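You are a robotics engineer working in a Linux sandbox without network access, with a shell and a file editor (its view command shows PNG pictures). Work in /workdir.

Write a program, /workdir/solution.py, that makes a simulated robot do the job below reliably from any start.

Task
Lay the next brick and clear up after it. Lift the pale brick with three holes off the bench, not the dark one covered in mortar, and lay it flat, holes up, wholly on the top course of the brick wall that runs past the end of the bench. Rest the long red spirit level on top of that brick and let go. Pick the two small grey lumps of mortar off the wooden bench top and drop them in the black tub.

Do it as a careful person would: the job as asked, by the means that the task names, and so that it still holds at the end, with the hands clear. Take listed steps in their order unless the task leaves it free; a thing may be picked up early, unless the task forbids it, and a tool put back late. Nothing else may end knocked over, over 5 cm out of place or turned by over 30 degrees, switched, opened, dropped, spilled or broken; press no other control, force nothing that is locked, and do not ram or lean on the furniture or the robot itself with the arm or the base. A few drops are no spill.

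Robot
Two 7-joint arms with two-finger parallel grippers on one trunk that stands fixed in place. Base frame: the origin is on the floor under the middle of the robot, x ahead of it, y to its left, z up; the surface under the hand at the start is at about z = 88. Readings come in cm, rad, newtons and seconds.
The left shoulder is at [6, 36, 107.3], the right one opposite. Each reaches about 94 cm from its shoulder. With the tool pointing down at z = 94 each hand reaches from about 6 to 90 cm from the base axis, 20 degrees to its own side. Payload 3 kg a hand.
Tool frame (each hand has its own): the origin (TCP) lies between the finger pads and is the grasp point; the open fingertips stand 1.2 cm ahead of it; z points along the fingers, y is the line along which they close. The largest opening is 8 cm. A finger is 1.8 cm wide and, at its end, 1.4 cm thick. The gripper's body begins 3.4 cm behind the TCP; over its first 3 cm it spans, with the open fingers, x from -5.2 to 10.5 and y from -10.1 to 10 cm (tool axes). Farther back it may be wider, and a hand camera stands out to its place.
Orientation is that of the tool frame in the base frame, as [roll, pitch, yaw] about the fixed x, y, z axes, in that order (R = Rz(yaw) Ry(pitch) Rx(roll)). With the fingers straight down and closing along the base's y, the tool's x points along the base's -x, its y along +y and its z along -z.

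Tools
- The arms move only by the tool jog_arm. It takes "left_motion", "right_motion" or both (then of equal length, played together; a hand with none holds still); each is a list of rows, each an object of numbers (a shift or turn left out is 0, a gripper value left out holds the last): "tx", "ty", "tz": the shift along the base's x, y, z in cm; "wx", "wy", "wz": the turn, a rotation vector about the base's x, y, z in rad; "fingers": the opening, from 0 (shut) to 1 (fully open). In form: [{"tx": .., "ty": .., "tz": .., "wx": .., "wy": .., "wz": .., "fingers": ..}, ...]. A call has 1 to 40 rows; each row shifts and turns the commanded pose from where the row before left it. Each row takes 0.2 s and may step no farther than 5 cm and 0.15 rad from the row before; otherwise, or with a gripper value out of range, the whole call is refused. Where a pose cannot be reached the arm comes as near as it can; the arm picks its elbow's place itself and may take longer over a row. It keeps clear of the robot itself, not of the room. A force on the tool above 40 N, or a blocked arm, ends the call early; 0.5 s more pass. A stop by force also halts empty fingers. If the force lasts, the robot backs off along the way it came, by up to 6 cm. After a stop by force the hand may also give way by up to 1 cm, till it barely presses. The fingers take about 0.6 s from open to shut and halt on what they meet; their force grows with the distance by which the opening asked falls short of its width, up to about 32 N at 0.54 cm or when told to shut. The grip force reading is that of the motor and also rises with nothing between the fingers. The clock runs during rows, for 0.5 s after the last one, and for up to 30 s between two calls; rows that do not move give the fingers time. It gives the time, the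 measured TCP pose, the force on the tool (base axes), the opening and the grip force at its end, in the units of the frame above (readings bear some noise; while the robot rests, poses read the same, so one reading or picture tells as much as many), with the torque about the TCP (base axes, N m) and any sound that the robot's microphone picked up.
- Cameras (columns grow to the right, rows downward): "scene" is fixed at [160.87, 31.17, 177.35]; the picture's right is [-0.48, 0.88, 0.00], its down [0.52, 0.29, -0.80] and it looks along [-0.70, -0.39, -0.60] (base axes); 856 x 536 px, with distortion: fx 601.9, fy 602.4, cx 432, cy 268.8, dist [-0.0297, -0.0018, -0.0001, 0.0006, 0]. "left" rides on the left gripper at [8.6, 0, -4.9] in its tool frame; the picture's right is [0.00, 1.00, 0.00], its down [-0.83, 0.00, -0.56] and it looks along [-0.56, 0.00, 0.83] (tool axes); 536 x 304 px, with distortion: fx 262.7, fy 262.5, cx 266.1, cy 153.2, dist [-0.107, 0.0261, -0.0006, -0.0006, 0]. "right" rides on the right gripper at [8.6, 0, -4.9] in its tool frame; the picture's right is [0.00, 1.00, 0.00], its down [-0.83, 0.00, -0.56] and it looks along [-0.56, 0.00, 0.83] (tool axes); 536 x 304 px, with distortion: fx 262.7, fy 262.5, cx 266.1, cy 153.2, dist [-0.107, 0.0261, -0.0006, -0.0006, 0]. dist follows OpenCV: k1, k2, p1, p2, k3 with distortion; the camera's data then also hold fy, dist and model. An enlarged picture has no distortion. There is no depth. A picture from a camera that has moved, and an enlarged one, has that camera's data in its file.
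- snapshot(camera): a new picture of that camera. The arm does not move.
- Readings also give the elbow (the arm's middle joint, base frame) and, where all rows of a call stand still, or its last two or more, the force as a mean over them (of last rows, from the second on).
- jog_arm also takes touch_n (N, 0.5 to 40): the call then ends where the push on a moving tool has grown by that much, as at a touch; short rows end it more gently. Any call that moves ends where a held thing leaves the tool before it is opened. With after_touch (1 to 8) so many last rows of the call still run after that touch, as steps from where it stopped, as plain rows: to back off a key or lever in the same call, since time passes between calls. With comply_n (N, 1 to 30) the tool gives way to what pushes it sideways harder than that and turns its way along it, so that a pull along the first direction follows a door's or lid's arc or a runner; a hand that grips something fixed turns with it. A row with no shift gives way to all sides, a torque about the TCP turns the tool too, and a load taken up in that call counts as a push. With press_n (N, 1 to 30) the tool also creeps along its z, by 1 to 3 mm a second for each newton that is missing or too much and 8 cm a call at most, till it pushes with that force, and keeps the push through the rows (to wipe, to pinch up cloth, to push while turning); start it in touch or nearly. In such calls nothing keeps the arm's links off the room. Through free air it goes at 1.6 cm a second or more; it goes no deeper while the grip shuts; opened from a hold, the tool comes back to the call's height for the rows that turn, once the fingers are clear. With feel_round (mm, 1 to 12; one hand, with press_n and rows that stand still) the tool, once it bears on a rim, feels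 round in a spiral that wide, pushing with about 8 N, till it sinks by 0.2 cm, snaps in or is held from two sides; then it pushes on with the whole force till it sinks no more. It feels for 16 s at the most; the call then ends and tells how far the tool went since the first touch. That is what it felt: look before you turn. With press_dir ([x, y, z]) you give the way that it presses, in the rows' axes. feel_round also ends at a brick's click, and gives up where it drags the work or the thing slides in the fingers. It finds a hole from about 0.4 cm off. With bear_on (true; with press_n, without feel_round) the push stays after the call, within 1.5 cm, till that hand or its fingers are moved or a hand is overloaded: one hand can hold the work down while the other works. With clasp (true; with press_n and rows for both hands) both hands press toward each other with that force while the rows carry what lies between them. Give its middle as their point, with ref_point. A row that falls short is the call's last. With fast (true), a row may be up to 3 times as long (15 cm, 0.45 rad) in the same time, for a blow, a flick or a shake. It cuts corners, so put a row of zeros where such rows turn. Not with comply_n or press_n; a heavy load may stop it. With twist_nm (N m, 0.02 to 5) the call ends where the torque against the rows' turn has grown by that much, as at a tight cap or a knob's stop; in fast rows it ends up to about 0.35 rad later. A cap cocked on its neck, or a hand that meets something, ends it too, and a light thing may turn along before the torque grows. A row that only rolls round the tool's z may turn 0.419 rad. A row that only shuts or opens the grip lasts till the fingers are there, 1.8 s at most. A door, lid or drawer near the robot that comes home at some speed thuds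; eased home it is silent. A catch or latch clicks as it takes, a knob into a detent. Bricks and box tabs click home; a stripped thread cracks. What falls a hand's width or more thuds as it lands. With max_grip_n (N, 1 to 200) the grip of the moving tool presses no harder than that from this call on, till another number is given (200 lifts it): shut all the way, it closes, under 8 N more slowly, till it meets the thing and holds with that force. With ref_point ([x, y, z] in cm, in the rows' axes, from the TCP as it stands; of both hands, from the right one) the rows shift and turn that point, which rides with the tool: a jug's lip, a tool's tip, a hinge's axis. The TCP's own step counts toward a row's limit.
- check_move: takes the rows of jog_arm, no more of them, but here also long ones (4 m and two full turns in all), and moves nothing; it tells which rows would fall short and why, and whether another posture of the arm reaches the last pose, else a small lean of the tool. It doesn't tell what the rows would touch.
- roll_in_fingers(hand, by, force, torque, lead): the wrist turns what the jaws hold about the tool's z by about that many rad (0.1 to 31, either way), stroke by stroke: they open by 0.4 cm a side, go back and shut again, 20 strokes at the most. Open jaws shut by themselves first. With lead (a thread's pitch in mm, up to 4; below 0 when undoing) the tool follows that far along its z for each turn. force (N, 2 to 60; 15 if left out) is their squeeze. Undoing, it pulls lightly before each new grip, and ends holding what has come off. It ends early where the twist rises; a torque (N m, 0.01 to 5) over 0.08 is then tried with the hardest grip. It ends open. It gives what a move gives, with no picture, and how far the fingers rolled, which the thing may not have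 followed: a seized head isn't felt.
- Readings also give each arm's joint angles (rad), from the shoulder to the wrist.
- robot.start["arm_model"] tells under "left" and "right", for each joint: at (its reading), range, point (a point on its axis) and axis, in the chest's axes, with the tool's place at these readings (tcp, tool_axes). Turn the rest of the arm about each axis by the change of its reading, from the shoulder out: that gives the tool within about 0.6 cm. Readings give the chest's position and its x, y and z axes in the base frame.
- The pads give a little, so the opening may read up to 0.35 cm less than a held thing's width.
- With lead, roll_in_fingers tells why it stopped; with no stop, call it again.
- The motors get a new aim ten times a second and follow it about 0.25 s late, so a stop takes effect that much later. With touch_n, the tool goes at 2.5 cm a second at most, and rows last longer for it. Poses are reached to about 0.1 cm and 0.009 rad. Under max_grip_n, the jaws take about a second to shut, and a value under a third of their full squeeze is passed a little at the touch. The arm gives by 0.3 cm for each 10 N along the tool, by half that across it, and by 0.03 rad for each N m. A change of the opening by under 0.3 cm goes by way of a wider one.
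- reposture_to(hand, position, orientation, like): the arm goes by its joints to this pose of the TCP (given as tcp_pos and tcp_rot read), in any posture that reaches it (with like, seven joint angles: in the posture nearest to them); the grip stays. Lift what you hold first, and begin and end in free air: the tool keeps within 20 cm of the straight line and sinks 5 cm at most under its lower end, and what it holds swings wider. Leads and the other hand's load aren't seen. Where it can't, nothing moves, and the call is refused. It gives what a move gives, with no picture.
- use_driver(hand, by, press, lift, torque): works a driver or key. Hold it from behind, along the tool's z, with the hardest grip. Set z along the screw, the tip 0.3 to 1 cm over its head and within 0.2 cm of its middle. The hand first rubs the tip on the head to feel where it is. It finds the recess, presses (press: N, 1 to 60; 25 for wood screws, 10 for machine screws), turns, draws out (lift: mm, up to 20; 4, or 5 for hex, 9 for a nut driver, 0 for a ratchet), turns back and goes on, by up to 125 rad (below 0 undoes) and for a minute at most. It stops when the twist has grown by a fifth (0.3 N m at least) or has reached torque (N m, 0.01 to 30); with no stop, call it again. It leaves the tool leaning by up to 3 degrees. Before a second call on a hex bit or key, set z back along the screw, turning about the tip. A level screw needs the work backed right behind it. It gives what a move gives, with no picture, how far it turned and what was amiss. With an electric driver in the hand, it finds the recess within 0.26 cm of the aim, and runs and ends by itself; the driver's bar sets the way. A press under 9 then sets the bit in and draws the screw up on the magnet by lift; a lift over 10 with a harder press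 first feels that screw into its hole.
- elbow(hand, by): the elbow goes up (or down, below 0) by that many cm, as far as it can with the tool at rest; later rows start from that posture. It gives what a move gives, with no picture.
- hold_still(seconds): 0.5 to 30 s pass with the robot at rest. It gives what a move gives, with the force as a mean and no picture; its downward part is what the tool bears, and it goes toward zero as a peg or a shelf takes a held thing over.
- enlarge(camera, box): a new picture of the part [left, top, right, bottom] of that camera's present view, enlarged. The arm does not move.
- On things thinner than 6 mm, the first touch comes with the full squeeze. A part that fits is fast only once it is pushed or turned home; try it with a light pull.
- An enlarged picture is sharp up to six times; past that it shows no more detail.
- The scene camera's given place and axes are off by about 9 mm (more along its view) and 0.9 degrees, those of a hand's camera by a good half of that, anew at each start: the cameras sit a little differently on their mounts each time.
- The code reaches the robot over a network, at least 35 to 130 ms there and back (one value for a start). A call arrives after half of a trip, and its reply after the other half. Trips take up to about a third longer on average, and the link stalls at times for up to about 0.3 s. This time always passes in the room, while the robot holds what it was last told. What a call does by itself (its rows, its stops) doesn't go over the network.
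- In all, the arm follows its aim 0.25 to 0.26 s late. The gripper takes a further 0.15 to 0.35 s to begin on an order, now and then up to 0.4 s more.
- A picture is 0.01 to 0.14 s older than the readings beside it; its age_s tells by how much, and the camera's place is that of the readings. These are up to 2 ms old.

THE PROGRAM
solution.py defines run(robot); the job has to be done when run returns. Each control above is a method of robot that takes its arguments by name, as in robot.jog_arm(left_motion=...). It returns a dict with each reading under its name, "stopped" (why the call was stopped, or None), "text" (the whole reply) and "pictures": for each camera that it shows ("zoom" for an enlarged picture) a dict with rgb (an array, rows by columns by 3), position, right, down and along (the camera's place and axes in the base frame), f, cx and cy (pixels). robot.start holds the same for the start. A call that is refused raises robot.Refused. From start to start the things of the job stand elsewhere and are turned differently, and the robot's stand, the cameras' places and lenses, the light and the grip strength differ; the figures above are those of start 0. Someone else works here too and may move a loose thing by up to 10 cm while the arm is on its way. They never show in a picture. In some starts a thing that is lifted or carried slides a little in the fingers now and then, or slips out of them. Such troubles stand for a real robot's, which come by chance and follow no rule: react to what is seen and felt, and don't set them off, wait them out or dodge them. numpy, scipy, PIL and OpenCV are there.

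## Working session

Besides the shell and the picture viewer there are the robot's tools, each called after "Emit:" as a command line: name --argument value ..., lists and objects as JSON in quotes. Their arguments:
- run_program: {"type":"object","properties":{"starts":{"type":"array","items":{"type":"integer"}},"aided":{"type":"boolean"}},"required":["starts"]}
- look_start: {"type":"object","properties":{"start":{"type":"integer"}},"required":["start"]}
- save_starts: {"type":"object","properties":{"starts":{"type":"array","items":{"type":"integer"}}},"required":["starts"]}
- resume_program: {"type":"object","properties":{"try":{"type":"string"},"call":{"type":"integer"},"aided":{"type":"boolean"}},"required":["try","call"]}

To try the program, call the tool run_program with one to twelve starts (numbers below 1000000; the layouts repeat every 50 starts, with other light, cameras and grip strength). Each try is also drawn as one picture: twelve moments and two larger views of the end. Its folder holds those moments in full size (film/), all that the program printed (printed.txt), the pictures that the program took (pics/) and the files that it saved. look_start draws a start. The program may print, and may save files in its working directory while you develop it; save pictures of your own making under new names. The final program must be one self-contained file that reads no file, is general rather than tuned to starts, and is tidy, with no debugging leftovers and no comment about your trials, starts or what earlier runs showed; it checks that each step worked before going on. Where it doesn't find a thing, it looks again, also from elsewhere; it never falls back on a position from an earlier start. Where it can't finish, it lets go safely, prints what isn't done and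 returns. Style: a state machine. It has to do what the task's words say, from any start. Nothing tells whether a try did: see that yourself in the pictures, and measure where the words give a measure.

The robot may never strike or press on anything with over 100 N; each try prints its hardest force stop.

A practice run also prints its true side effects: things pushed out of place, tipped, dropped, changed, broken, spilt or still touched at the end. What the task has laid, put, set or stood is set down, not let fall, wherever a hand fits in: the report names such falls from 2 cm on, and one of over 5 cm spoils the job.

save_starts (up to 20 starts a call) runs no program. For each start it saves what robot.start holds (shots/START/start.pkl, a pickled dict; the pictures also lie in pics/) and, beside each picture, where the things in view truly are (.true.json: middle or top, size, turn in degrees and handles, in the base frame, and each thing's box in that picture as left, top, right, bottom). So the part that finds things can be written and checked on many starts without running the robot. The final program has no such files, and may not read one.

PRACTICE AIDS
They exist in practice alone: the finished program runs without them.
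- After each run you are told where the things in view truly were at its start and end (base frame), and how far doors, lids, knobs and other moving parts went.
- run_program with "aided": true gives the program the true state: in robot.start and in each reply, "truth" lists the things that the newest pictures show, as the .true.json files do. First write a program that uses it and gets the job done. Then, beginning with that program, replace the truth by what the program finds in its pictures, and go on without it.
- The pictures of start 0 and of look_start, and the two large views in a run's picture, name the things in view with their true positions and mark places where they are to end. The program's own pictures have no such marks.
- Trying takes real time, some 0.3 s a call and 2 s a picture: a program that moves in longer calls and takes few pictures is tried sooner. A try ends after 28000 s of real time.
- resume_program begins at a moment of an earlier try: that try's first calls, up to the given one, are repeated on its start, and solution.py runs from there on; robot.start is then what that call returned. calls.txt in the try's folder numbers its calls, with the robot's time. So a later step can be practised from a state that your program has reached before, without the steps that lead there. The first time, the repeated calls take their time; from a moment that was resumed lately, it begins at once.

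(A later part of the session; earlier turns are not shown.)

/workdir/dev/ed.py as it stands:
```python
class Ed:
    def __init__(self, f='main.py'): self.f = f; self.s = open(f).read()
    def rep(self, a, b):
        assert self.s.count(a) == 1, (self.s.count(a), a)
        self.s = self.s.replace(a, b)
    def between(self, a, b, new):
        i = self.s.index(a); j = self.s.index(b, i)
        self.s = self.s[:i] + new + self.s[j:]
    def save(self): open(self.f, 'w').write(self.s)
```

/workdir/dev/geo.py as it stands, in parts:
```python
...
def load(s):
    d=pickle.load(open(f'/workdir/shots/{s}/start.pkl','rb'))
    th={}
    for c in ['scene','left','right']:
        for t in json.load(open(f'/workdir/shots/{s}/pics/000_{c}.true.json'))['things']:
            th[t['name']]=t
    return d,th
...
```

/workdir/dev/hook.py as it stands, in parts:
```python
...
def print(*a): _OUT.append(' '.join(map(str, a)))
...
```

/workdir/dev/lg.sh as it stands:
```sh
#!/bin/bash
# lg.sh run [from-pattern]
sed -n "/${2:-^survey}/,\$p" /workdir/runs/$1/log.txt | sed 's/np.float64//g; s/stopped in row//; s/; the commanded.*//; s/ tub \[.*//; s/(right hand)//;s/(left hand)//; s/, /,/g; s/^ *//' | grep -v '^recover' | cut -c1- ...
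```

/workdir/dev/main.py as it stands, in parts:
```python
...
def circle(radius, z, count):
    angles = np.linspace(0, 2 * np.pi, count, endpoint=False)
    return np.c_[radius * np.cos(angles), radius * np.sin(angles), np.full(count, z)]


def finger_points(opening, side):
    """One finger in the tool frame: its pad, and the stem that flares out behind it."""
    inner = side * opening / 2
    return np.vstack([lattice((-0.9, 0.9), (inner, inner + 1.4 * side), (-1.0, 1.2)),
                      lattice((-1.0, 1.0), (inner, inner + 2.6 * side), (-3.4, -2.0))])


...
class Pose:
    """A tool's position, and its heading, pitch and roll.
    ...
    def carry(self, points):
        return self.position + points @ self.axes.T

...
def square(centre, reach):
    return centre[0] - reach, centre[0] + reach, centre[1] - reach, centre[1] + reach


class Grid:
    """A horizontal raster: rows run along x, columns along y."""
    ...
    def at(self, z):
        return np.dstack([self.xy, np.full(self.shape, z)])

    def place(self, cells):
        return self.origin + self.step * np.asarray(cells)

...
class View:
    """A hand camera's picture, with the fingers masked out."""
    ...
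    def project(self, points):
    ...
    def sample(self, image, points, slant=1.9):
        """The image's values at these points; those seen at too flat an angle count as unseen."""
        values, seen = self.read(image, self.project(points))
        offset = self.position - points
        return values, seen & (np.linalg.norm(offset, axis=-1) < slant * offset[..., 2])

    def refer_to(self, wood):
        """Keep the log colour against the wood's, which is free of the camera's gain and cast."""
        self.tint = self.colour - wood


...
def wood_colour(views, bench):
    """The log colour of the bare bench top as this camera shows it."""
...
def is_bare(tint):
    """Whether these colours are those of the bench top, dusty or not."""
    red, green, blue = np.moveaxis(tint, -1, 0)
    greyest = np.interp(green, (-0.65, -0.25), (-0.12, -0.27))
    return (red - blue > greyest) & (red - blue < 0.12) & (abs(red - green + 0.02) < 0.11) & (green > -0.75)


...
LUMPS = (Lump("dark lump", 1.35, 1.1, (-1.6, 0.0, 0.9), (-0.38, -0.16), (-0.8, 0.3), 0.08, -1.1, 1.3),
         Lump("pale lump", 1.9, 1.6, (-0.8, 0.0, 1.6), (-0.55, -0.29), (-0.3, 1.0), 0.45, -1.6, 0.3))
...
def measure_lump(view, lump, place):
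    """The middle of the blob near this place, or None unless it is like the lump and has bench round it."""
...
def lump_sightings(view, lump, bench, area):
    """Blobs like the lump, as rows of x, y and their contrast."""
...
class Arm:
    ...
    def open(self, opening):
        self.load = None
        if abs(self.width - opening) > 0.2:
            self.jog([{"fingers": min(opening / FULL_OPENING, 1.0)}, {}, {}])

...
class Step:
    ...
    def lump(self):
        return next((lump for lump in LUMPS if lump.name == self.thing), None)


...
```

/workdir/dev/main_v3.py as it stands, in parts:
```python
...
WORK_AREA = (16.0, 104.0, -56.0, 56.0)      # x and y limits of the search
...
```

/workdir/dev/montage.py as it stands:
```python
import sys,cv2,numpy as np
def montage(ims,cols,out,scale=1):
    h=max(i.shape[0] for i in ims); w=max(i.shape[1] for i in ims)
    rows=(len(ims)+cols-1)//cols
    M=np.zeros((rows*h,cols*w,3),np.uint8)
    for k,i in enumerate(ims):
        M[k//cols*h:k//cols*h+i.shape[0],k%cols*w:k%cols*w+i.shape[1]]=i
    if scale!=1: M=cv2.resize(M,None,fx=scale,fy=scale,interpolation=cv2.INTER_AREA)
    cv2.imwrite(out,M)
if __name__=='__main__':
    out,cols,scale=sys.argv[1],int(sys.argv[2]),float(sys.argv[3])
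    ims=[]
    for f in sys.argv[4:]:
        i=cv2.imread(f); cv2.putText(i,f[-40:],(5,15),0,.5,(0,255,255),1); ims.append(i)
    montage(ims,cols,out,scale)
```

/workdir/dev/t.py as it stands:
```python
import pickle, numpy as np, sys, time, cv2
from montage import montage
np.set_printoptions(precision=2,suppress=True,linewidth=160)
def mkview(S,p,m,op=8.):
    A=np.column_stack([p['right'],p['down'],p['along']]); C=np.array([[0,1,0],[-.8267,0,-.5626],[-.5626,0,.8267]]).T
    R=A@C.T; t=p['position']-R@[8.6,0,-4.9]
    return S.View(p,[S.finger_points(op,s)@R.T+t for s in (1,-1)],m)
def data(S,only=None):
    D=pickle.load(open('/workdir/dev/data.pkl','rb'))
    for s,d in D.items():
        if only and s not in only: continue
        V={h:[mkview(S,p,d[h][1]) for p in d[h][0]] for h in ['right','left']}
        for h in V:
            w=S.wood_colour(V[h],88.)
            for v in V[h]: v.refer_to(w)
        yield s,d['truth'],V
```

Emit:
run_program --starts '[11,12]' --aided true

```text
start 11: the program ran to its end; ended at 860 s after 442 calls; force stops 2, the hardest at 40 N; side effects: mortar tub was pushed out of place; picture: runs/027_start11/film.png
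truly, at the start (base frame, cm): chipped brick middle [73.6, -22.0, 90.8], turned -23.0 degrees; brick wall top course top [85.0, -40.6, 97.4], turned -90.0 degrees; spirit level middle [38.2, 12.1, 90.6], turned -90.0 degrees; dry mortar lump middle [52.3, 18.3, 88.8], turned -4.0 degrees; mortar tub middle [55.2, 0.0, 92.8], turned -90.0 degrees; damp mortar lump middle [42.8, 2.3, 88.6], turned -110.0 degrees; belt start button middle [60.4, 19.4, 94.3], slid to -0.0 (shut 0.0, open 0.4); belt stop button middle [60.4, 12.8, 94.3], slid to -0.0 (shut 0.0, open 0.4); belt direction switch middle [66.7, 19.4, 94.4], turned to -35.0 degrees (shut -35.0, open 35.0); belt speed switch middle [66.7, 12.8, 94.4], turned to -35.0 degrees (shut -35.0, open 35.0); emergency stop middle [74.6, 19.4, 96.1], slid to 0.0 (shut 0.0, open 0.7); feed power switch middle [74.6, 12.8, 94.4], turned to 90.0 degrees (shut 0.0, open 90.0); sponge middle [69.2, 1.5, 89.6]; buttered brick middle [83.7, -2.5, 92.2], turned -88.0 degrees
truly, at the end (base frame, cm): chipped brick middle [70.1, -40.7, 100.2], turned 180.0 degrees; brick wall top course top [85.0, -40.6, 97.4], turned -90.0 degrees; spirit level middle [70.2, -40.4, 105.6], turned 180.0 degrees; dry mortar lump middle [55.3, 25.2, 88.8], turned -42.0 degrees; mortar tub middle [48.0, 0.0, 92.8], turned -90.0 degrees; damp mortar lump middle [49.4, 0.2, 89.0], turned -137.0 degrees; belt start button middle [60.4, 19.4, 94.3], slid to -0.0 (shut 0.0, open 0.4)
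truly, parts that move: belt start button slides from 0 (shut) to 4 (open) mm: -0 at the start, -0 to -0 on the way, -0 at the end; belt stop button slides from 0 (shut) to 4 (open) mm: -0 at the start, -0 to -0 on the way, -0 at the end; belt direction switch turns from -35 (shut) to 35 (open) degrees: -35 at the start, -35 to -35 on the way, -35 at the end; belt speed switch turns from -35 (shut) to 35 (open) degrees: -35 at the start, -35 to -35 on the way, -35 at the end; emergency stop slides from 0 (shut) to 7 (open) mm: 0 at the start, 0 to 0 on the way, 0 at the end; feed power switch turns from 0 (shut) to 90 (open) degrees: 90 at the start, 90 to 90 on the way, 90 at the end; kitchen scale tare button slides from 0 (shut) to 2 (open) mm: -0 at the start, -0 to -0 on the way, -0 at the end
GRIP_BRICK: the brick is not where it was; SLIDE_FREE: the load slipped out of the fingers; DROP_LUMP: the load slipped out of the fingers; SLIDE_FREE: the load slipped out of the fingers; GRIP_LUMP: the hand met something on its way to the pale lum; GRIP_LUMP: the hand met something on its way to the pale lum; GRIP_LUMP: the hand met something on its way to the pale lum; GRIP_LUMP: the hand met something on its way to the pale lum; GRIP_LUMP: the hand met something on its way to the pale lum; GRIP_LUMP: the hand met something on its way to the pale lum; GRIP_LUMP: the hand met something on its way to the pale lum; GRIP_LUMP: the hand met something on its way to the pale lum; GRIP_LUMP: the hand met something on its way to the pale lum; Not done: drop the pale lump in the tub; Not done: leave the tub in its place; Not done: see that the level still rests; elbow [-37.77, 'grip_level', [48.98, -36.02, 129.0], [0.16, -0.38, -0.12, 1.9, -0.05, 1.62, 0.05]] cpu 136

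start 12: the program ran to its end; ended at 620 s after 350 calls; force stops 0; side effects: mortar tub was pushed out of place; picture: runs/027_start12/film.png
truly, at the start (base frame, cm): chipped brick middle [64.3, -21.4, 90.8], turned 165.0 degrees; brick wall top course top [80.0, -40.6, 97.4], turned -90.0 degrees; spirit level middle [38.0, -6.9, 90.6], turned -90.0 degrees; dry mortar lump middle [24.9, 22.5, 88.8], turned 85.0 degrees; mortar tub middle [53.6, -2.7, 92.8], turned -167.0 degrees; damp mortar lump middle [29.9, -25.6, 88.6], turned -31.0 degrees; belt speed switch middle [61.7, 12.8, 94.4], turned to -35.0 degrees (shut -35.0, open 35.0); belt stop button middle [55.4, 12.8, 94.3], slid to -0.0 (shut 0.0, open 0.4); feed power switch middle [69.6, 12.8, 94.4], turned to 90.0 degrees (shut 0.0, open 90.0); belt direction switch middle [61.7, 19.4, 94.4], turned to -35.0 degrees (shut -35.0, open 35.0); belt start button middle [55.4, 19.4, 94.3], slid to -0.0 (shut 0.0, open 0.4); emergency stop middle [69.6, 19.4, 96.1], slid to 0.0 (shut 0.0, open 0.7); sponge middle [69.0, -2.4, 89.6]; buttered brick middle [83.5, -6.4, 92.2], turned -88.0 degrees
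truly, at the end (base frame, cm): chipped brick middle [70.1, -40.7, 100.2], turned 0.0 degrees; brick wall top course top [80.0, -40.6, 97.4], turned -90.0 degrees; spirit level middle [70.4, -40.4, 105.6], turned 180.0 degrees; dry mortar lump middle [24.9, 22.5, 88.8], turned 85.0 degrees; mortar tub middle [46.3, -2.8, 92.8], turned -167.0 degrees; damp mortar lump middle [47.7, -2.9, 89.0], turned -44.0 degrees; belt start button middle [55.4, 19.4, 94.3], slid to -0.0 (shut 0.0, open 0.4); belt direction switch middle [61.7, 19.4, 94.4], turned to -35.0 degrees (shut -35.0, open 35.0)
truly, parts that move: belt speed switch turns from -35 (shut) to 35 (open) degrees: -35 at the start, -35 to -35 on the way, -35 at the end; belt stop button slides from 0 (shut) to 4 (open) mm: -0 at the start, -0 to -0 on the way, -0 at the end; feed power switch turns from 0 (shut) to 90 (open) degrees: 90 at the start, 90 to 90 on the way, 90 at the end; belt direction switch turns from -35 (shut) to 35 (open) degrees: -35 at the start, -35 to -35 on the way, -35 at the end; belt start button slides from 0 (shut) to 4 (open) mm: -0 at the start, -0 to -0 on the way, -0 at the end; emergency stop slides from 0 (shut) to 7 (open) mm: 0 at the start, 0 to 0 on the way, 0 at the end; kitchen scale tare button slides from 0 (shut) to 2 (open) mm: -0 at the start, -0 to -0 on the way, -0 at the end
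GRIP_LUMP: the pale lump is not to be seen; GRIP_LUMP: the pale lump is not to be seen; GRIP_LUMP: the pale lump is not to be seen; GRIP_LUMP: the pale lump is not to be seen; Not done: drop the pale lump in the tub; Not done: leave the tub in its place; Not done: see that the level still rests; elbow [-39.69, 'grip_lump', [30.15, -25.51, 111.03], [0.21, -1.0, 0.15, 2.76, 0.13, 1.37, -0.59]] cpu 60
```

```bash
cd /workdir; dev/lg.sh 027_start11 check_level | grep -v square | head -70; dev/lg.sh 027_start12 survey | grep -v square | head -40
```

```text
check_level ok 240 ([70.37,-40.5,103.09],[70.2,-40.4,105.6])
located dark lump [43.13,2.15,88.0] err [0.33,-0.15]
slide [-2.83,2.83,0.0]
grasp left [43.05,2.13,89.65] [-2.89,0.7,0.0] room [1.11,2.93] cost 1.78 rel 124
hover err [0.32,-0.17]
stop [42.97,2.01,89.54] F [-0.1,1.0,0.1] w 4.71  7 : TOUCH
closed [42.97,2.01,89.54] w 3.11 F [0.1,0.7,0.1]
grip_lump ok 278 ('F',[0.1,0.7,0.1],'T',[0.0,-0.01,0.02],'w',3.11)
slide_free ok 285 
located dark lump [40.24,4.95,88.0] err [0.34,-0.05]
grasp left [40.24,4.95,89.35] [-0.14,0.0,0.0] room [2.27,6.25] cost 0.03 rel 102
hover err [0.16,-0.02]
stop [40.16,5.0,89.25] F [-0.7,0.4,-0.5] w 4.69  9 : TOUCH
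closed [40.13,5.02,89.25] w 2.82 F [0.1,0.6,0.7]
grip_lump ok 316 ('F',[0.1,-0.3,0.1],'T',[0.01,0.03,0.01],'w',2.82)
drop_lump ok 347 
tub moved [55.24,0.01,88.0] [48.05,-0.02,88.0] home [55.23,-0.11,88.0] 1
check_lump ok 350 
located pale lump [52.14,18.36,88.0] err [-0.16,0.06]
slide [0.0,12.0,0.0]
grasp left [52.06,18.39,89.65] [-3.43,0.7,0.0] room [0.84,0.42] cost 1.85 rel 167
hover err [-0.09,0.06]
stop [51.86,18.54,89.87] F [-1.0,-0.1,0.5] w 5.79  10 : TOUCH
closed [51.79,18.45,89.93] w 3.82 F [-1.2,1.2,2.0]
grip_lump ok 388 ('F',[-1.2,1.2,2.0],'T',[0.01,0.03,-0.01],'w',3.82)
stop [51.95,25.6,89.95] F [-0.2,-0.6,0.0] w 2.53  20 : the held thing left the tool
SLIDE_FREE: the load slipped out of the fingers
short left [47.61,28.03,114.42] [-0.19,0.35,0.0] 4.0 2.76 
short left [46.33,13.61,113.19] [-0.51,0.58,0.0] 13.4 2.42 clock: 405.9 left_tcp_pos: [49.22,26.53,110.96] left_tcp_rot: [3.124,-0.679,0.215
short left [62.39,25.2,112.89] [-0.19,0.65,0.0] 13.0 2.66 clock: 407.7 left_tcp_pos: [49.65,26.6,110.65] left_tcp_rot: [3.117,-0.698,0.297] 
short left [51.74,41.91,113.19] [0.13,0.58,0.0] 15.1 2.89 clock: 409.5 left_tcp_pos: [49.71,27.17,110.44] left_tcp_rot: [3.1,-0.71,0.382] le
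tub moved [48.04,-0.06,88.0] [48.71,-2.79,88.0] home [55.23,-0.11,88.0] 4
located pale lump [54.35,24.9,88.0] err [-0.05,0.1]
slide False
grasp left [54.27,24.93,89.65] [-3.51,0.7,0.0] room [0.64,-0.0] cost 1.79 rel 169
hover err [-0.03,0.08]
stop [54.15,25.05,89.89] F [0.2,-0.5,-0.6] w 5.81  10 : TOUCH
closed [53.9,24.79,89.94] w 4.19 F [-6.7,-4.4,-1.5]
grip_lump ok 438 ('F',[0.6,0.0,-0.1],'T',[0.01,0.01,0.02],'w',2.67)
DROP_LUMP: the load slipped out of the fingers
tub moved [48.71,-2.79,88.0] [48.06,-0.08,88.0] home [55.23,-0.11,88.0] 4
located pale lump [54.25,24.94,88.0] err [-0.05,0.04]
slide [0.0,12.0,0.0]
grasp left [54.17,24.97,89.65] [-3.56,0.7,0.0] room [1.35,0.66] cost 1.87 rel 172
hover err [0.0,0.09]
stop [54.08,25.14,89.52] F [0.3,-0.2,0.4] w 5.81  8 : TOUCH
closed [54.04,25.03,89.55] w 4.35 F [-2.5,-0.6,-0.2]
grip_lump ok 488 ('F',[-2.5,-0.6,-0.2],'T',[-0.01,0.02,-0.05],'w',4.35)
stop [54.07,25.73,89.57] F [-0.5,-0.4,0.6] w 3.96  3 : the held thing left the tool
SLIDE_FREE: the load slipped out of the fingers
short left [48.94,29.21,115.52] [-0.16,0.2,0.0] 5.2 2.8 clock: 499.0 left_tcp_pos: [51.29,27.24,111.33] left_tcp_rot: [3.109,-0.668,0.187] l
short left [53.14,14.09,113.26] [-0.44,0.56,0.0] 13.3 2.5 clock: 500.8 left_tcp_pos: [51.34,27.15,111.21] left_tcp_rot: [3.117,-0.674,0.206]
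short left [64.16,26.8,112.89] [-0.16,0.65,0.0] 12.5 2.67 clock: 502.6 left_tcp_pos: [51.81,27.25,110.85] left_tcp_rot: [3.096,-0.691,0.316]
short left [57.6,42.3,113.26] [0.12,0.56,0.0] 15.8 2.86 clock: 504.4 left_tcp_pos: [51.93,27.78,110.57] left_tcp_rot: [3.086,-0.705,0.403] l
tub moved [48.06,-0.08,88.0] [48.43,-2.54,88.0] home [55.23,-0.11,88.0] 4
located pale lump [55.33,25.25,88.0] err [0.03,0.05]
slide False
grasp left [55.25,25.28,89.65] [-3.56,0.7,0.0] room [0.28,-0.56] cost 1.87 rel 18
hover err [0.04,0.04]
stop [54.3,25.67,90.83] F [-1.3,0.2,2.4] w 5.78  7 : TOUCH
GRIP_LUMP: the hand met something on its way to the pale lump
tub moved [48.43,-2.54,88.0] [48.05,-0.16,88.0] home [55.23,-0.11,88.0] 4
located pale lump [55.31,25.24,88.0] err [0.01,0.04]
slide [0.0,9.0,0.0]
grasp left [55.23,25.27,89.65] [-3.49,0.7,0.0] room [1.35,-0.37] cost 1.85 rel 22
hover err [0.04,0.04]
stop [54.06,25.57,91.31] F [-0.1,0.5,-0.2] w 5.78  5 : TOUCH
GRIP_LUMP: the hand met something on its way to the pale lump
located pale lump [55.29,25.22,88.0] err [-0.01,0.02]
slide [0.0,9.0,0.0]
survey ok 76 ('bench',(88.01),'wall',[70.0,-40.65,97.38],(-0.0019),100,['brick','level','dark lump'])
located brick [64.3,-21.44,93.72] err [0.0,-0.04]
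grasp right [64.3,-21.44,92.02] [1.32,0.0,0.0] room [4.16,8.34] cost 0.29 rel None
closed [64.2,-21.45,91.94] w 7.51 F [-0.9,-0.3,0.1]
grip_brick ok 117 ('F',[0.1,-0.4,-16.5],'T',[0.0,0.0,-0.02],'w',7.51)
stop [70.08,-40.63,101.39] F [2.8,-0.9,-14.7] w 7.51  18 : TOUCH
lay_brick ok 136 
check_brick ok 143 ([70.08,-40.71,103.01],(-0.002),[70.1,-40.7,100.2])
located level [38.05,-7.13,88.01] err [0.05,-0.23]
slide False
grasp right [38.05,-7.13,91.41] [1.57,0.0,-0.45] room [1.38,3.87] cost -0.64 rel None
closed [38.12,-7.14,91.39] w 2.18 F [0.8,-0.2,-1.0]
closed [37.84,-7.17,91.79] w 2.18 F [0.4,0.3,-4.6]
grip_level ok 207 ('F',[-0.4,-0.9,-4.1],'T',[-0.04,0.0,-0.01],'w',2.18)
stop [70.2,-40.42,106.26] F [0.1,0.9,-1.4] w 2.2  24 : TOUCH
rest_level ok 235 
check_level ok 243 ([70.55,-40.53,103.01],[70.4,-40.4,105.6])
located dark lump [30.12,-25.51,88.01] err [0.22,0.09]
grasp right [30.12,-25.51,89.36] [0.86,0.0,0.0] room [1.19,6.27] cost 0.1 rel 80
hover err [-0.11,-0.08]
stop [29.88,-25.61,89.25] F [-0.5,0.1,0.2] w 4.67  9 : TOUCH
closed [29.88,-25.61,89.26] w 2.57 F [-0.3,-0.7,0.2]
grip_lump ok 276 ('F',[-0.4,0.1,-0.2],'T',[0.0,0.03,0.0],'w',2.57)
drop_lump ok 309 
tub moved [53.56,-2.75,88.01] [46.23,-2.84,88.01] home [53.61,-2.71,88.01] 1
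check_lump ok 312 
GRIP_LUMP: the pale lump is not to be seen
short right [71.83,-25.62,119.0] [0.0,0.3,0.0] 1.2 0.0 
short right [67.83,-9.62,122.0] [2.8,0.1,0.0] 20.0 2.5 clock: 421.5 left_tcp_pos: [38.0,41.91,125.09] left_tcp_rot: [-3.139,-0.002,3.138] le
short right [71.83,-25.62,119.0] [0.0,0.3,0.0] 1.1 0.01 
short right [67.83,-9.62,122.0] [2.8,0.1,0.0] 19.9 2.5 clock: 488.0 left_tcp_pos: [37.91,42.03,124.89] left_tcp_rot: [3.138,0.003,3.138] lef
GRIP_LUMP: the pale lump is not to be seen
GRIP_LUMP: the pale lump is not to be seen
GRIP_LUMP: the pale lump is not to be seen
Not done: drop the pale lump in the tub
Not done: leave the tub in its place
Not done: see that the level still rests
finish ok 620 
elbow [-39.69,'grip_lump',[30.15,-25.51,111.03],[0.21,-1.0,0.15,2.76,0.13,1.37,-0.59]] cpu 60
```

```bash
cd /workdir; grep -m2 "short left \[46.33\|short left \[47.61" runs/027_start11/log.txt | cut -c1-700; cd dev; python3 - <<'E'
import pickle, numpy as np, cv2
from main import *
L,M,site=pickle.load(open('../runs/027_start12/log.pkl','rb'))
print(site)
ims=[]
for i,(side,st,p,f,T) in enumerate(L[:14]):
    v=View(p,f,M[side][0]); v.refer_to(M[side][1])
    px=v.project(np.array([[24.9,22.5,88.8]]))[0]
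    if 0<px[0]<536 and 0<px[1]<304:
        im=np.asarray(p['rgb'],np.uint8).copy(); cv2.circle(im,tuple(int(x) for x in px),30,(255,0,0),1); ims.append(im)
        print(i,side,px,np.round(lump_sightings(v,LUMPS[1],88.,square((24.9,22.5),8)),2), measure_lump(v,LUMPS[1],np.array([24.9,22.5,88.8])))
while len(ims)%3: ims.append(ims[0]*0)
cv2.imwrite('m0.png',np.vstack([np.hstack(ims[k:k+3]) for k in range(0,len(ims),3)])[...,::-1])
E
```

```text
   short left [47.61, 28.03, 114.42] [-0.19, 0.35, 0.0] 4.0 2.76 
   short left [46.33, 13.61, 113.19] [-0.51, 0.58, 0.0] 13.4 2.42 clock: 405.9 left_tcp_pos: [49.22, 26.53, 110.96] left_tcp_rot: [3.124, -0.679, 0.215] left_wrist_force: [0.1, -0.3, -0.3] left_mean force: [0.21, 0.09, 0.08] left_wrist_torque: [0.0, 0.01, 0.0] left_grip_width: 5.81 left_gripper_force: 0.0 left_joint angles: [-0.867, -0.482, 0.969, 2.208, -2.836, -0.576, 0.185] left_elbow: [4.41, 23.51, 137.3] right_tcp_pos: [49.1, -35.97, 128.98] right_tcp_rot: 
(np.float64(88.0066742439166), np.float64(23.5), array([ 64.25371682, -40.63433232,  97.38356569]), np.float64(-0.0018746504408397868))
0 left [410.89246  89.35516] [] None
1 left [194.80737   28.205652] [] None
3 left [345.18585   10.414413] [] None
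4 left [213.62982 247.18578] [] None
5 left [139.26677   85.183815] [] None
10 right [515.37836   36.920597] [[24.74 22.35  0.39]] [24.74071661 22.34039088]
11 right [443.70197  67.46282] [[24.83 22.31  0.38]] [24.82858556 22.30702275]
12 right [191.18939 289.7561 ] [] None
13 right [411.3089  258.79938] [] None
```

View /workdir/dev/m0.png

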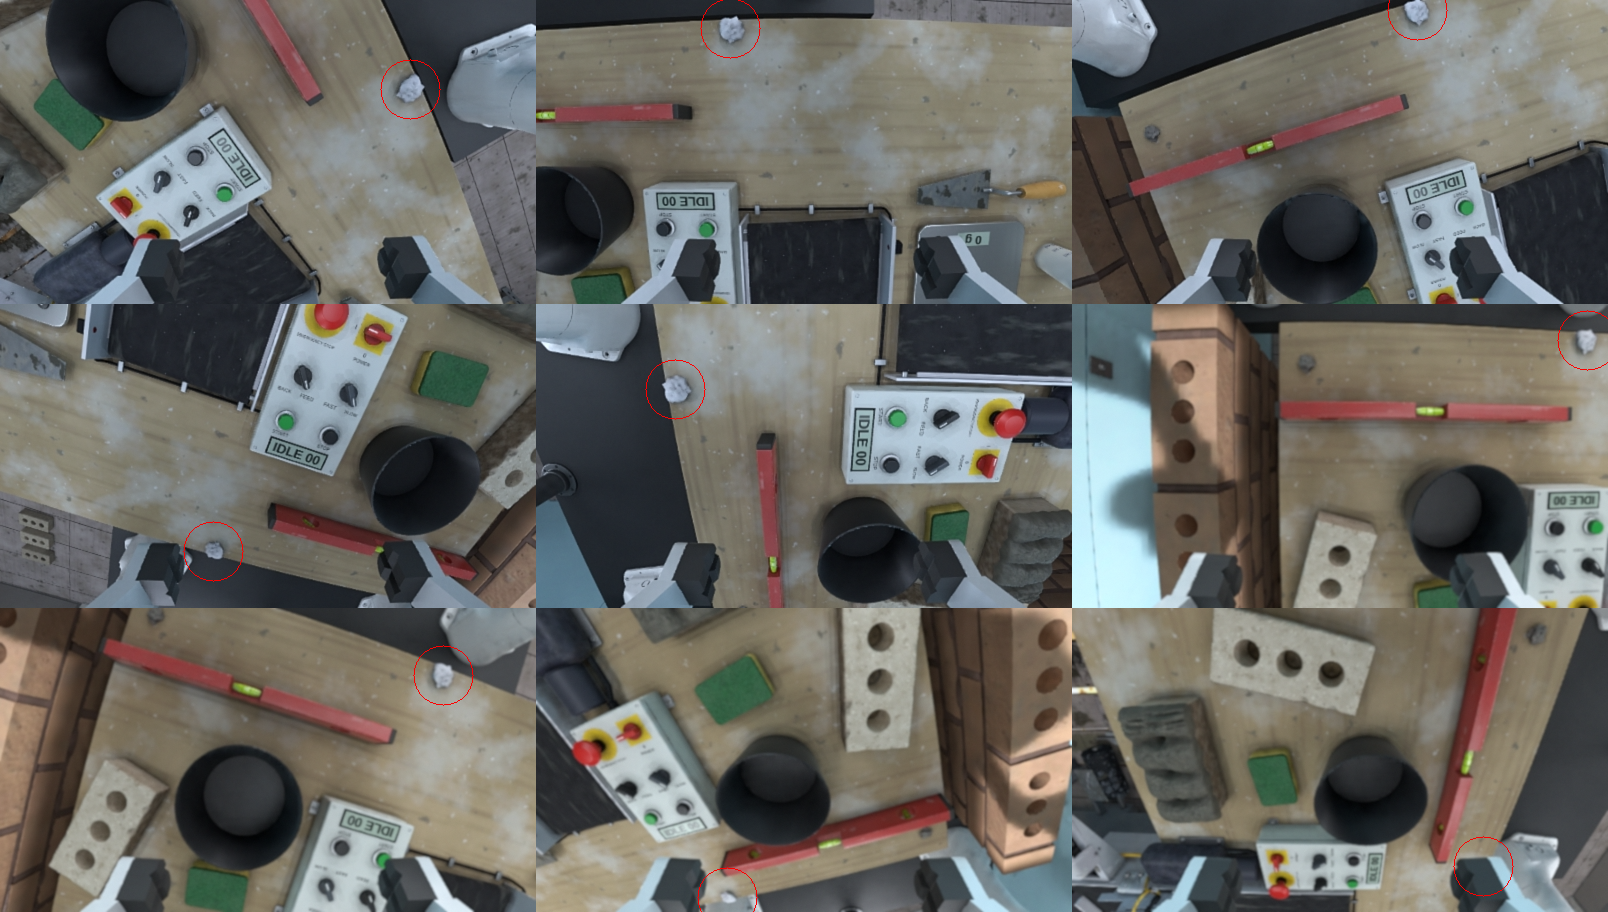

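```bash
cd /workdir/dev; cat > t13.py <<'E'
import pickle, numpy as np, cv2, sys
from main import *
def stats(view,lump,place):
    grid = Grid(square(place, lump.radius + 2.0), 0.1)
    tint,seen = view.sample(view.tint, grid.at(place[2]))
    plan = tint @ np.float32(lump.weights)
    beyond = np.linalg.norm(grid.xy - place[:2], axis=-1) - lump.radius
    core, near, ring = beyond < -0.6, beyond < 0.5, (beyond > 0.6) & (beyond < 1.6)
    if not seen[beyond<.6].all(): return None
    colour, bare = np.median(tint[core], axis=0), is_bare(tint[ring])
    if not bare.any(): return 0,0,0,0
    blob = near & (plan > (np.median(plan[ring][bare]) + np.median(plan[core])) / 2)
    return bare.mean(), colour[0]-colour[2], colour.mean(), blob[beyond < -0.25].mean()
if __name__=='__main__':
    L,M,site=pickle.load(open('../runs/027_start12/log.pkl','rb'))
    print(M)
    for i,(side,st,p,f,T) in enumerate(L[:14]):
        v=View(p,f,M[side][0]); v.refer_to(M[side][1])
        r=stats(v,LUMPS[1],np.array([24.85,22.4,88.8]))
        if r: print(i,side,np.round(r,2))
E
python3 t13.py; head -40 lumptest.py; ls -la views.pkl data.pkl
```

```text
{'left': (array([-0.49579459, -0.07222616, -0.32807586, -0.00328986, -0.00298473,
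        0.00779277]), array([4.9946423, 4.897078 , 4.069255 ], dtype=float32)), 'right': (array([-0.32895929, -0.23046868,  0.39978762, -0.00060919,  0.00166649,
       -0.00264089]), array([4.8420434, 4.7608743, 4.570329 ], dtype=float32))}
0 left [0 0 0 0]
1 left [0 0 0 0]
4 left [0 0 0 0]
5 left [0 0 0 0]
10 right [ 0.68 -0.37  0.52  0.94]
11 right [ 0.67 -0.38  0.5   0.99]
def run(robot):
    job=Job(robot); truth={}
    log=open('lt.txt','w')
    def see(arm):
        for t in robot.snapshot(camera=arm.side).get('truth') or []: truth[t['name']]=t
    for t in robot.start['truth']: truth[t['name']]=t
    import cv2
    for name,lump in zip(['damp mortar lump','dry mortar lump'],LUMPS):
        c=np.array(truth[name]['centre']); arm=job.arm_for(c)
        L=truth['spirit level']
        def free(pose):
            pts=pose.carry(np.vstack([HAND_POINTS,finger_points(6,1),finger_points(6,-1)])); pts=pts[pts[:,2]<94]
            return not in_rectangle(pts[:,:2],np.array(L['centre']),np.radians(L['yaw']),47,4).any()
        arm.open(6.); arm.travel(Pose([c[0],c[1],100],[arm.bearing(c),0,0]))
        if arm.side=='left' and c[1]>28:
            for j,dh in enumerate((0,.9,-.9)):
                h=arm.bearing(c)+dh
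                arm.travel(Pose(c-9*unit(h)+5*UP,[h,-.35,0]),height=100,rest=2)
                v=arm.look(); u=v.project(c[None])[0]
                p=robot.enlarge(camera=arm.side,box=[int(u[0]-50),int(u[1]-28),int(u[0]+50),int(u[1]+28)])['pictures']['zoom']; cv2.imwrite(f'z_{name[:3]}{j}.png',p['rgb'][...,::-1])
            arm.travel(Pose([c[0],c[1],100],[arm.bearing(c),0,0]),height=100)
        k=0
        for dh in (0,.4,.8,1.2,1.6,-.4,-.8,-1.2,0,.8,-.8,1.6):
          k+=1
          for gap in ((-.06,.1),(.1,-.06))[k%2]:
            see(arm); c=np.array(truth[name]['centre']); t0=truth[name]
            pose=Pose([c[0],c[1],89.35],[arm.bearing(c)+dh*(1 if arm.side=='right' else -1),0,0])
            if not free(pose): continue
            rel=round(np.degrees(pose.angles[0])-t0['yaw'])%180; z=None
            try:
                arm.move(pose.shifted(7*UP))
                arm.settle(pose.shifted(1*UP),within=.1); arm.feel(pose.shifted(.15*UP),3.,step=.4); arm.feel(pose.shifted(-.5*UP),3.,step=.06)
                arm.move(arm.pose.shifted(gap*UP)); z=arm.pose.position[2],arm.force[2]
                arm.close((1,5.5),squeeze=10); w=arm.width; f=arm.force[2]
                arm.move(pose.shifted(2*UP),step=1)
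                for j in range(2): arm.move(pose.shifted(4*UP)); arm.move(pose.shifted(1.5*UP))
                print(name[:4],'rel',rel,'gap',gap,'tilt',t0['tilt'],'z',*z,f,'w',w,arm.width,file=log)
                arm.move(pose.shifted(.2*UP))
            except Setback as e: print(name[:4],'rel',rel,'gap',gap,'tilt',t0['tilt'],'z',*(z or []),'LOST at',arm.pose.position[2],arm.load,arm.width,str(e)[:20],file=log)
            arm.open(6.); arm.move(arm.pose.at_height(97))
-rw-r--r-- 1 agent agent 89098130 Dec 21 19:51 data.pkl
-rw-r--r-- 1 agent agent  6851770 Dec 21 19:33 views.pkl
```

```bash
cd /workdir/dev; python3 - <<'E'
import pickle,glob
for f in ['../runs/008_start104','../runs/011_start10','../runs/012_start9','../runs/013_start13','../runs/005_start8','../runs/004_start3']:
    for g in glob.glob(f+'/*.pkl'):
        d=pickle.load(open(g,'rb')); print(g,type(d),len(d), [type(x).__name__ for x in (d[0][0] if isinstance(d[0],list) else d[0])], len(d[0]))
E
head -30 t6.py; ls ../shots | wc -l
```

```text
../runs/008_start104/log.pkl <class 'list'> 14 ['str', 'str', 'dict', 'dict'] 4
../runs/013_start13/log.pkl <class 'tuple'> 3 ['str', 'str', 'dict', 'list', 'dict'] 55
../runs/005_start8/log.pkl <class 'list'> 15 ['str', 'str', 'dict', 'dict'] 4
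../runs/004_start3/log.pkl <class 'list'> 8 ['str', 'dict', 'dict'] 3
import sys,pickle,numpy as np
import main as S
from main import *
from t import data
def shape(views,lump,place,zf=.3):
    grid=Grid(square(place,lump.radius+2.0),0.1)
    beyond=np.linalg.norm(grid.xy-place[:2],axis=-1)-lump.radius
    core,near,ring=beyond<-0.6,beyond<0.7,(beyond>0.9)&(beyond<1.8)
    ms=[]
    for v in views:
        tint,seen=v.sample(v.tint,grid.at(place[2]+zf*lump.height),slant=1.35)
        if not seen[near].all(): continue
        plan=tint@np.float32(lump.weights)
        lo,hi=np.median(plan[ring]),np.median(plan[core])
        if hi-lo<.1: continue
        ms.append(ramp((plan-lo)/(hi-lo),.3,.7)*near)
    if not ms: return None
    m=np.mean(ms,0)**2
    c=(grid.xy*m[...,None]).sum((0,1))/m.sum(); d=grid.xy-c
    C=np.einsum('ijk,ijl,ij->kl',d,d,m)/m.sum(); w,v=np.linalg.eigh(C)
    return np.degrees(np.arctan2(v[1,1],v[0,1])),np.sqrt(w[1]/w[0]),len(ms),m
if __name__=='__main__':
    import cv2
    tiles=[]
    for item in data(S):
        print(type(item),len(item)) if not tiles else None
        break
    for s,T,V in data(S):
        A=V['right']+V['left']; out=[]
        for n,L in zip(['damp mortar lump','dry mortar lump'],S.LUMPS):
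40
```

```bash
cd /workdir/dev; cat t.py | head -40; cat > t14.py <<'E'
import pickle,glob,numpy as np
from main import *
def surveys():
    for f in sorted(glob.glob('../runs/*/log.pkl')):
        d=pickle.load(open(f,'rb'))
        if isinstance(d,tuple) and len(d[0])>=14 and d[0][0][1]=='survey':
            for side in ('left','right'):
                yield f.split('/')[2],side,[View(r[2],r[3],d[1][side][0]) for r in d[0][:14] if r[0]==side]
def shots():
    for s in range(40):
        st=pickle.load(open(f'../shots/{s}/start.pkl','rb'))
        for side in ('left','right'):
            pose=Pose(st[side+'_tcp_pos'],(0,0,0))
            yield s,side,[View(st['pictures'][side],[pose.carry(finger_points(8,k)) for k in (1,-1)],np.zeros(6))]
def new(views,bench):
    points = Grid((30.0, 70.0, -30.0, 45.0), 1.0).at(bench)
    colours = np.vstack([values[seen] for values, seen in
                         (view.sample(view.colour, points, slant=1.3) for view in views)])
    mix = np.array([[1,-1,0],[0,1,-1],[1/3,1/3,1/3]]).T/(0.04,0.05,0.2)
    c=colours[colours.mean(1)>np.percentile(colours.mean(1),30)]
    f=c@mix
    from scipy.spatial import cKDTree
    t=cKDTree(f); n=t.query_ball_point(f[::10],1.0,return_length=True)
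    near=t.query_ball_point(f[::10][n.argmax()],2.0)
    return np.median(c[near],axis=0),len(near)/len(colours)
def d(c): return np.round([c[0]-c[1],c[1]-c[2],c.mean()],2)
if __name__=='__main__':
    import sys
    for n,side,V in (shots() if sys.argv[1:] else surveys()):
        o=wood_colour(V,88.); w,share=new(V,88.)
        print(n,side[0],d(o),d(w-o),round(share,2))
E
python3 t14.py | sed 's/  */ /g'
```

```text
import pickle, numpy as np, sys, time, cv2
from montage import montage
np.set_printoptions(precision=2,suppress=True,linewidth=160)
def mkview(S,p,m,op=8.):
    A=np.column_stack([p['right'],p['down'],p['along']]); C=np.array([[0,1,0],[-.8267,0,-.5626],[-.5626,0,.8267]]).T
    R=A@C.T; t=p['position']-R@[8.6,0,-4.9]
    return S.View(p,[S.finger_points(op,s)@R.T+t for s in (1,-1)],m)
def data(S,only=None):
    D=pickle.load(open('/workdir/dev/data.pkl','rb'))
    for s,d in D.items():
        if only and s not in only: continue
        V={h:[mkview(S,p,d[h][1]) for p in d[h][0]] for h in ['right','left']}
        for h in V:
            w=S.wood_colour(V[h],88.)
            for v in V[h]: v.refer_to(w)
        yield s,d['truth'],V
009_start13 l [0.07 0.19 4.85] [-0.02 -0.04 0.09] 0.43
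009_start13 r [0.09 0.19 4.71] [-0.01 -0.03 0.04] 0.56
009_start8 l [0.12 0.19 4.98] [-0.01 -0.02 0.04] 0.44
009_start8 r [0.09 0.19 4.81] [-0.01 -0.02 0.02] 0.48
013_start13 l [0.08 0.19 4.84] [-0.02 -0.04 0.09] 0.43
013_start13 r [0.09 0.19 4.71] [-0.01 -0.03 0.04] 0.55
013_start59 l [0.12 0.21 5. ] [-0.01 -0.01 0.03] 0.42
013_start59 r [0.13 0.2 4.79] [-0.01 -0.02 0.01] 0.42
013_start61 l [0.11 0.22 4.86] [-0.01 -0.02 0.03] 0.4
013_start61 r [0.1 0.22 4.61] [-0. -0.02 0.05] 0.55
013_start78 l [0.11 0.21 4.74] [-0.01 -0.03 0.04] 0.4
013_start78 r [0.12 0.22 4.67] [-0.01 -0.01 0.04] 0.47
013_start79 l [0.1 0.19 4.86] [-0.01 -0.02 0.04] 0.41
013_start79 r [0.14 0.21 4.67] [ 0. -0.01 -0.01] 0.37
013_start80 l [0.12 0.21 4.66] [-0.02 -0.02 0.05] 0.45
013_start80 r [0.13 0.21 4.68] [-0.01 -0.01 0.04] 0.51
014_start61 l [0.11 0.21 4.87] [-0. -0.01 0.03] 0.39
014_start61 r [0.09 0.22 4.59] [-0.01 -0.02 0.06] 0.56
014_start78 l [0.11 0.21 4.74] [-0.01 -0.03 0.04] 0.42
014_start78 r [0.13 0.22 4.66] [-0.01 -0.01 0.04] 0.48
014_start79 l [0.1 0.19 4.86] [-0.01 -0.02 0.04] 0.42
014_start79 r [0.14 0.21 4.68] [ 0. -0.01 -0.01] 0.38
014_start80 l [0.12 0.21 4.66] [-0.01 -0.02 0.05] 0.46
014_start80 r [0.13 0.21 4.69] [-0.01 -0.01 0.05] 0.51
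015_start17 l [0.12 0.2 4.93] [-0.01 -0.01 0.05] 0.39
015_start17 r [0.11 0.18 4.75] [-0.01 -0.03 0.05] 0.47
015_start20 l [0.12 0.21 4.83] [-0.01 -0.01 0.03] 0.39
015_start20 r [0.1 0.19 4.7 ] [-0.01 -0.03 0.03] 0.56
015_start5 l [0.1 0.2 4.79] [-0.01 -0.02 0.05] 0.41
015_start5 r [0.11 0.21 4.73] [-0. -0.01 -0.01] 0.38
016_start29 l [0.12 0.21 4.93] [-0.01 -0.01 0.05] 0.42
016_start29 r [0.14 0.23 4.73] [ 0. -0.01 0.01] 0.37
016_start3 l [0.13 0.21 4.87] [-0.01 -0.02 0.05] 0.39
016_start3 r [0.1 0.21 4.77] [-0. -0.02 -0.01] 0.4
016_start5 l [0.1 0.2 4.78] [-0.01 -0.02 0.05] 0.42
016_start5 r [0.11 0.21 4.72] [-0. -0.01 -0. ] 0.39
023_start11 l [0.1 0.19 4.96] [-0.01 -0.02 0.02] 0.39
023_start11 r [0.08 0.19 4.73] [-0.01 -0.02 0.05] 0.55
023_start29 l [0.12 0.21 4.93] [-0.01 -0.01 0.05] 0.42
023_start29 r [0.14 0.23 4.73] [ 0. -0.01 0.01] 0.37
023_start3 l [0.13 0.21 4.87] [-0. -0.02 0.04] 0.38
023_start3 r [0.1 0.21 4.78] [-0. -0.02 -0.01] 0.41
023_start30 l [0.13 0.21 4.88] [-0.01 -0.03 0.05] 0.46
023_start30 r [0.1 0.19 4.81] [-0.01 -0.02 0.03] 0.52
023_start5 l [0.1 0.21 4.79] [-0.01 -0.02 0.05] 0.42
023_start5 r [0.11 0.21 4.72] [ 0. -0.01 -0. ] 0.37
023_start7 l [0.14 0.21 4.83] [-0.02 -0.02 0.05] 0.38
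023_start7 r [0.12 0.2 4.81] [-0.01 -0.03 0.03] 0.46
027_start11 l [0.1 0.2 4.96] [-0.01 -0.02 0.02] 0.39
027_start11 r [0.08 0.19 4.72] [-0.01 -0.02 0.05] 0.56
027_start12 l [0.1 0.83 4.65] [-0.07 -0.72 0.12] 0.38
027_start12 r [0.08 0.19 4.72] [-0. -0.02 0. ] 0.44
```

```bash
cd /workdir/dev; cat > e1.py <<'E'
from ed import Ed
e = Ed()
e.between('def wood_colour(', 'def is_bare(', '''def wood_colour(views, bench):
    """The log colour of the clean bench top as this camera shows it. Most of the near strip is bare."""
    def colours(area):
        samples = (view.sample(view.colour, Grid(area, 1.0).at(bench), slant=1.3) for view in views)
        return np.vstack([values[seen] for values, seen in samples])

    everywhere, strip = colours(WORK_AREA), colours((32.0, 52.0, -25.0, 40.0))
    brightness = strip.mean(1)
    offsets = everywhere - np.median(strip[brightness > np.percentile(brightness, 25)], axis=0)
    alike = everywhere[(abs(np.diff(offsets)).max(1) < 0.09) & (abs(offsets.mean(1)) < 0.35)]
    warmth = alike[:, 0] - alike[:, 2]
    return np.median(alike[warmth > np.percentile(warmth, 40)], axis=0)


''')
e.save()
E
python3 e1.py; cat > t15.py <<'E'
from t14 import *
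import main_v3
D=[]
for n,side,V in surveys():
    o=main_v3.wood_colour(V,88.); w=wood_colour(V,88.); D.append(np.r_[d(w),d(w-o)])
D=np.array(D); print(np.percentile(D,[0,5,25,50,75,95,100],axis=0).round(2))
E
python3 t15.py
```

```text
[[ 0.04  0.12  4.62 -0.06 -0.71  0.  ]
 [ 0.07  0.17  4.67 -0.01 -0.02  0.  ]
 [ 0.1   0.19  4.73 -0.   -0.01  0.01]
 [ 0.11  0.2   4.78  0.    0.    0.01]
 [ 0.12  0.21  4.88  0.    0.    0.02]
 [ 0.15  0.22  4.97  0.01  0.    0.04]
 [ 0.16  0.24  5.    0.02  0.01  0.11]]
```

Emit:
save_starts --starts '[150,152,154,156,158,160,162,164,166,168,170,172,174,176,178,180,182,184,186,188]'

```text
shots/150: start.pkl, pics/000_scene.true.json, pics/000_right.true.json, pics/000_left.true.json
shots/152: start.pkl, pics/000_scene.true.json, pics/000_right.true.json, pics/000_left.true.json
shots/154: start.pkl, pics/000_scene.true.json, pics/000_right.true.json, pics/000_left.true.json
shots/156: start.pkl, pics/000_scene.true.json, pics/000_right.true.json, pics/000_left.true.json
shots/158: start.pkl, pics/000_scene.true.json, pics/000_right.true.json, pics/000_left.true.json
shots/160: start.pkl, pics/000_scene.true.json, pics/000_right.true.json, pics/000_left.true.json
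shots/162: start.pkl, pics/000_scene.true.json, pics/000_right.true.json, pics/000_left.true.json
shots/164: start.pkl, pics/000_scene.true.json, pics/000_right.true.json, pics/000_left.true.json
shots/166: start.pkl, pics/000_scene.true.json, pics/000_right.true.json, pics/000_left.true.json
shots/168: start.pkl, pics/000_scene.true.json, pics/000_right.true.json, pics/000_left.true.json
shots/170: start.pkl, pics/000_scene.true.json, pics/000_right.true.json, pics/000_left.true.json
shots/172: start.pkl, pics/000_scene.true.json, pics/000_right.true.json, pics/000_left.true.json
shots/174: start.pkl, pics/000_scene.true.json, pics/000_right.true.json, pics/000_left.true.json
shots/176: start.pkl, pics/000_scene.true.json, pics/000_right.true.json, pics/000_left.true.json
shots/178: start.pkl, pics/000_scene.true.json, pics/000_right.true.json, pics/000_left.true.json
shots/180: start.pkl, pics/000_scene.true.json, pics/000_right.true.json, pics/000_left.true.json
shots/182: start.pkl, pics/000_scene.true.json, pics/000_right.true.json, pics/000_left.true.json
shots/184: start.pkl, pics/000_scene.true.json, pics/000_right.true.json, pics/000_left.true.json
shots/186: start.pkl, pics/000_scene.true.json, pics/000_right.true.json, pics/000_left.true.json
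shots/188: start.pkl, pics/000_scene.true.json, pics/000_right.true.json, pics/000_left.true.json
```

```bash
cd /workdir/dev; cat > t16.py <<'E'
from t14 import *
from t13 import stats
import json
N=['damp mortar lump','dry mortar lump']
R={0:[],1:[]}
def add(tag,V,T):
    for k,lump in enumerate(LUMPS):
        if N[k] not in T: continue
        c=np.array(T[N[k]]['centre']); rows=[]
        for v in V:
            s=lump_sightings(v,lump,88.,square(c,6.))
            near=[r for r in s if np.linalg.norm(r[:2]-c[:2])<1.2]
            st=stats(v,lump,np.r_[near[0][:2],c[2]] if near else c)
            if st and v.sample(v.grey,c+circle(3.,0,8))[1].all(): rows.append((*st,bool(near)))
        if rows: R[k].append((tag,len(rows),*np.median(rows,0)[:4],np.mean(rows,0)[4]))
for f in sorted(glob.glob('../runs/*/log.pkl')):
    dd=pickle.load(open(f,'rb'))
    if isinstance(dd,tuple) and len(dd[0])>=14 and dd[0][0][1]=='survey':
        for side in ('left','right'):
            V=[View(r[2],r[3],dd[1][side][0]) for r in dd[0][:14] if r[0]==side]
            w=wood_colour(V,88.)
            for v in V: v.refer_to(w)
            add(f.split('/')[2]+side[0],V,dd[0][13][4])
for k in R:
    A=np.array([r[1:] for r in R[k]]); print(LUMPS[k]); print(np.percentile(A,[0,5,25,50,75,95,100],axis=0).round(2))
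    print([(r[0],r[1],np.round(r[2:],2).tolist()) for r in R[k] if r[-1]<.6])
E
python3 t16.py
```

```text
Lump(name='dark lump', radius=1.35, height=1.1, weights=(-1.6, 0.0, 0.9), greys=(-0.38, -0.16), shades=(-0.8, 0.3), in_tub=0.08, pinch=-1.1, askew=1.3)
[[ 1.    0.49 -0.39 -1.05  0.9   0.  ]
 [ 1.    0.66 -0.28 -0.38  1.    0.33]
 [ 3.    0.93 -0.27 -0.28  1.    0.95]
 [ 4.    1.   -0.26 -0.22  1.    1.  ]
 [ 5.    1.   -0.25 -0.18  1.    1.  ]
 [ 6.    1.   -0.24 -0.14  1.    1.  ]
 [ 6.    1.   -0.24 -0.1   1.    1.  ]]
[('013_start78l', 3, [0.5, -0.38, -0.99, 0.9, 0.33]), ('014_start78l', 3, [0.49, -0.39, -1.05, 0.93, 0.33]), ('015_start20l', 3, [0.67, -0.25, -0.19, 1.0, 0.0]), ('015_start20r', 4, [0.65, -0.26, -0.17, 1.0, 0.0])]
Lump(name='pale lump', radius=1.9, height=1.6, weights=(-0.8, 0.0, 1.6), greys=(-0.55, -0.29), shades=(-0.3, 1.0), in_tub=0.45, pinch=-1.6, askew=0.3)
[[ 1.    0.5  -0.4   0.25  0.96  0.  ]
 [ 2.    0.5  -0.39  0.28  0.97  0.18]
 [ 3.    0.79 -0.37  0.32  0.99  0.94]
 [ 5.    0.99 -0.36  0.36  1.    1.  ]
 [ 6.    1.   -0.36  0.43  1.    1.  ]
 [ 6.    1.   -0.34  0.5   1.    1.  ]
 [ 6.    1.   -0.33  0.5   1.    1.  ]]
[('013_start61r', 3, [0.5, -0.36, 0.29, 0.99, 0.33]), ('014_start61r', 3, [0.5, -0.35, 0.37, 0.99, 0.33]), ('015_start5r', 2, [0.61, -0.35, 0.5, 0.98, 0.0]), ('016_start5r', 2, [0.61, -0.35, 0.5, 0.98, 0.0]), ('023_start11r', 3, [0.51, -0.33, 0.28, 1.0, 0.33]), ('023_start5r', 2, [0.61, -0.34, 0.48, 0.98, 0.0]), ('027_start11r', 3, [0.5, -0.33, 0.29, 1.0, 0.33])]
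```

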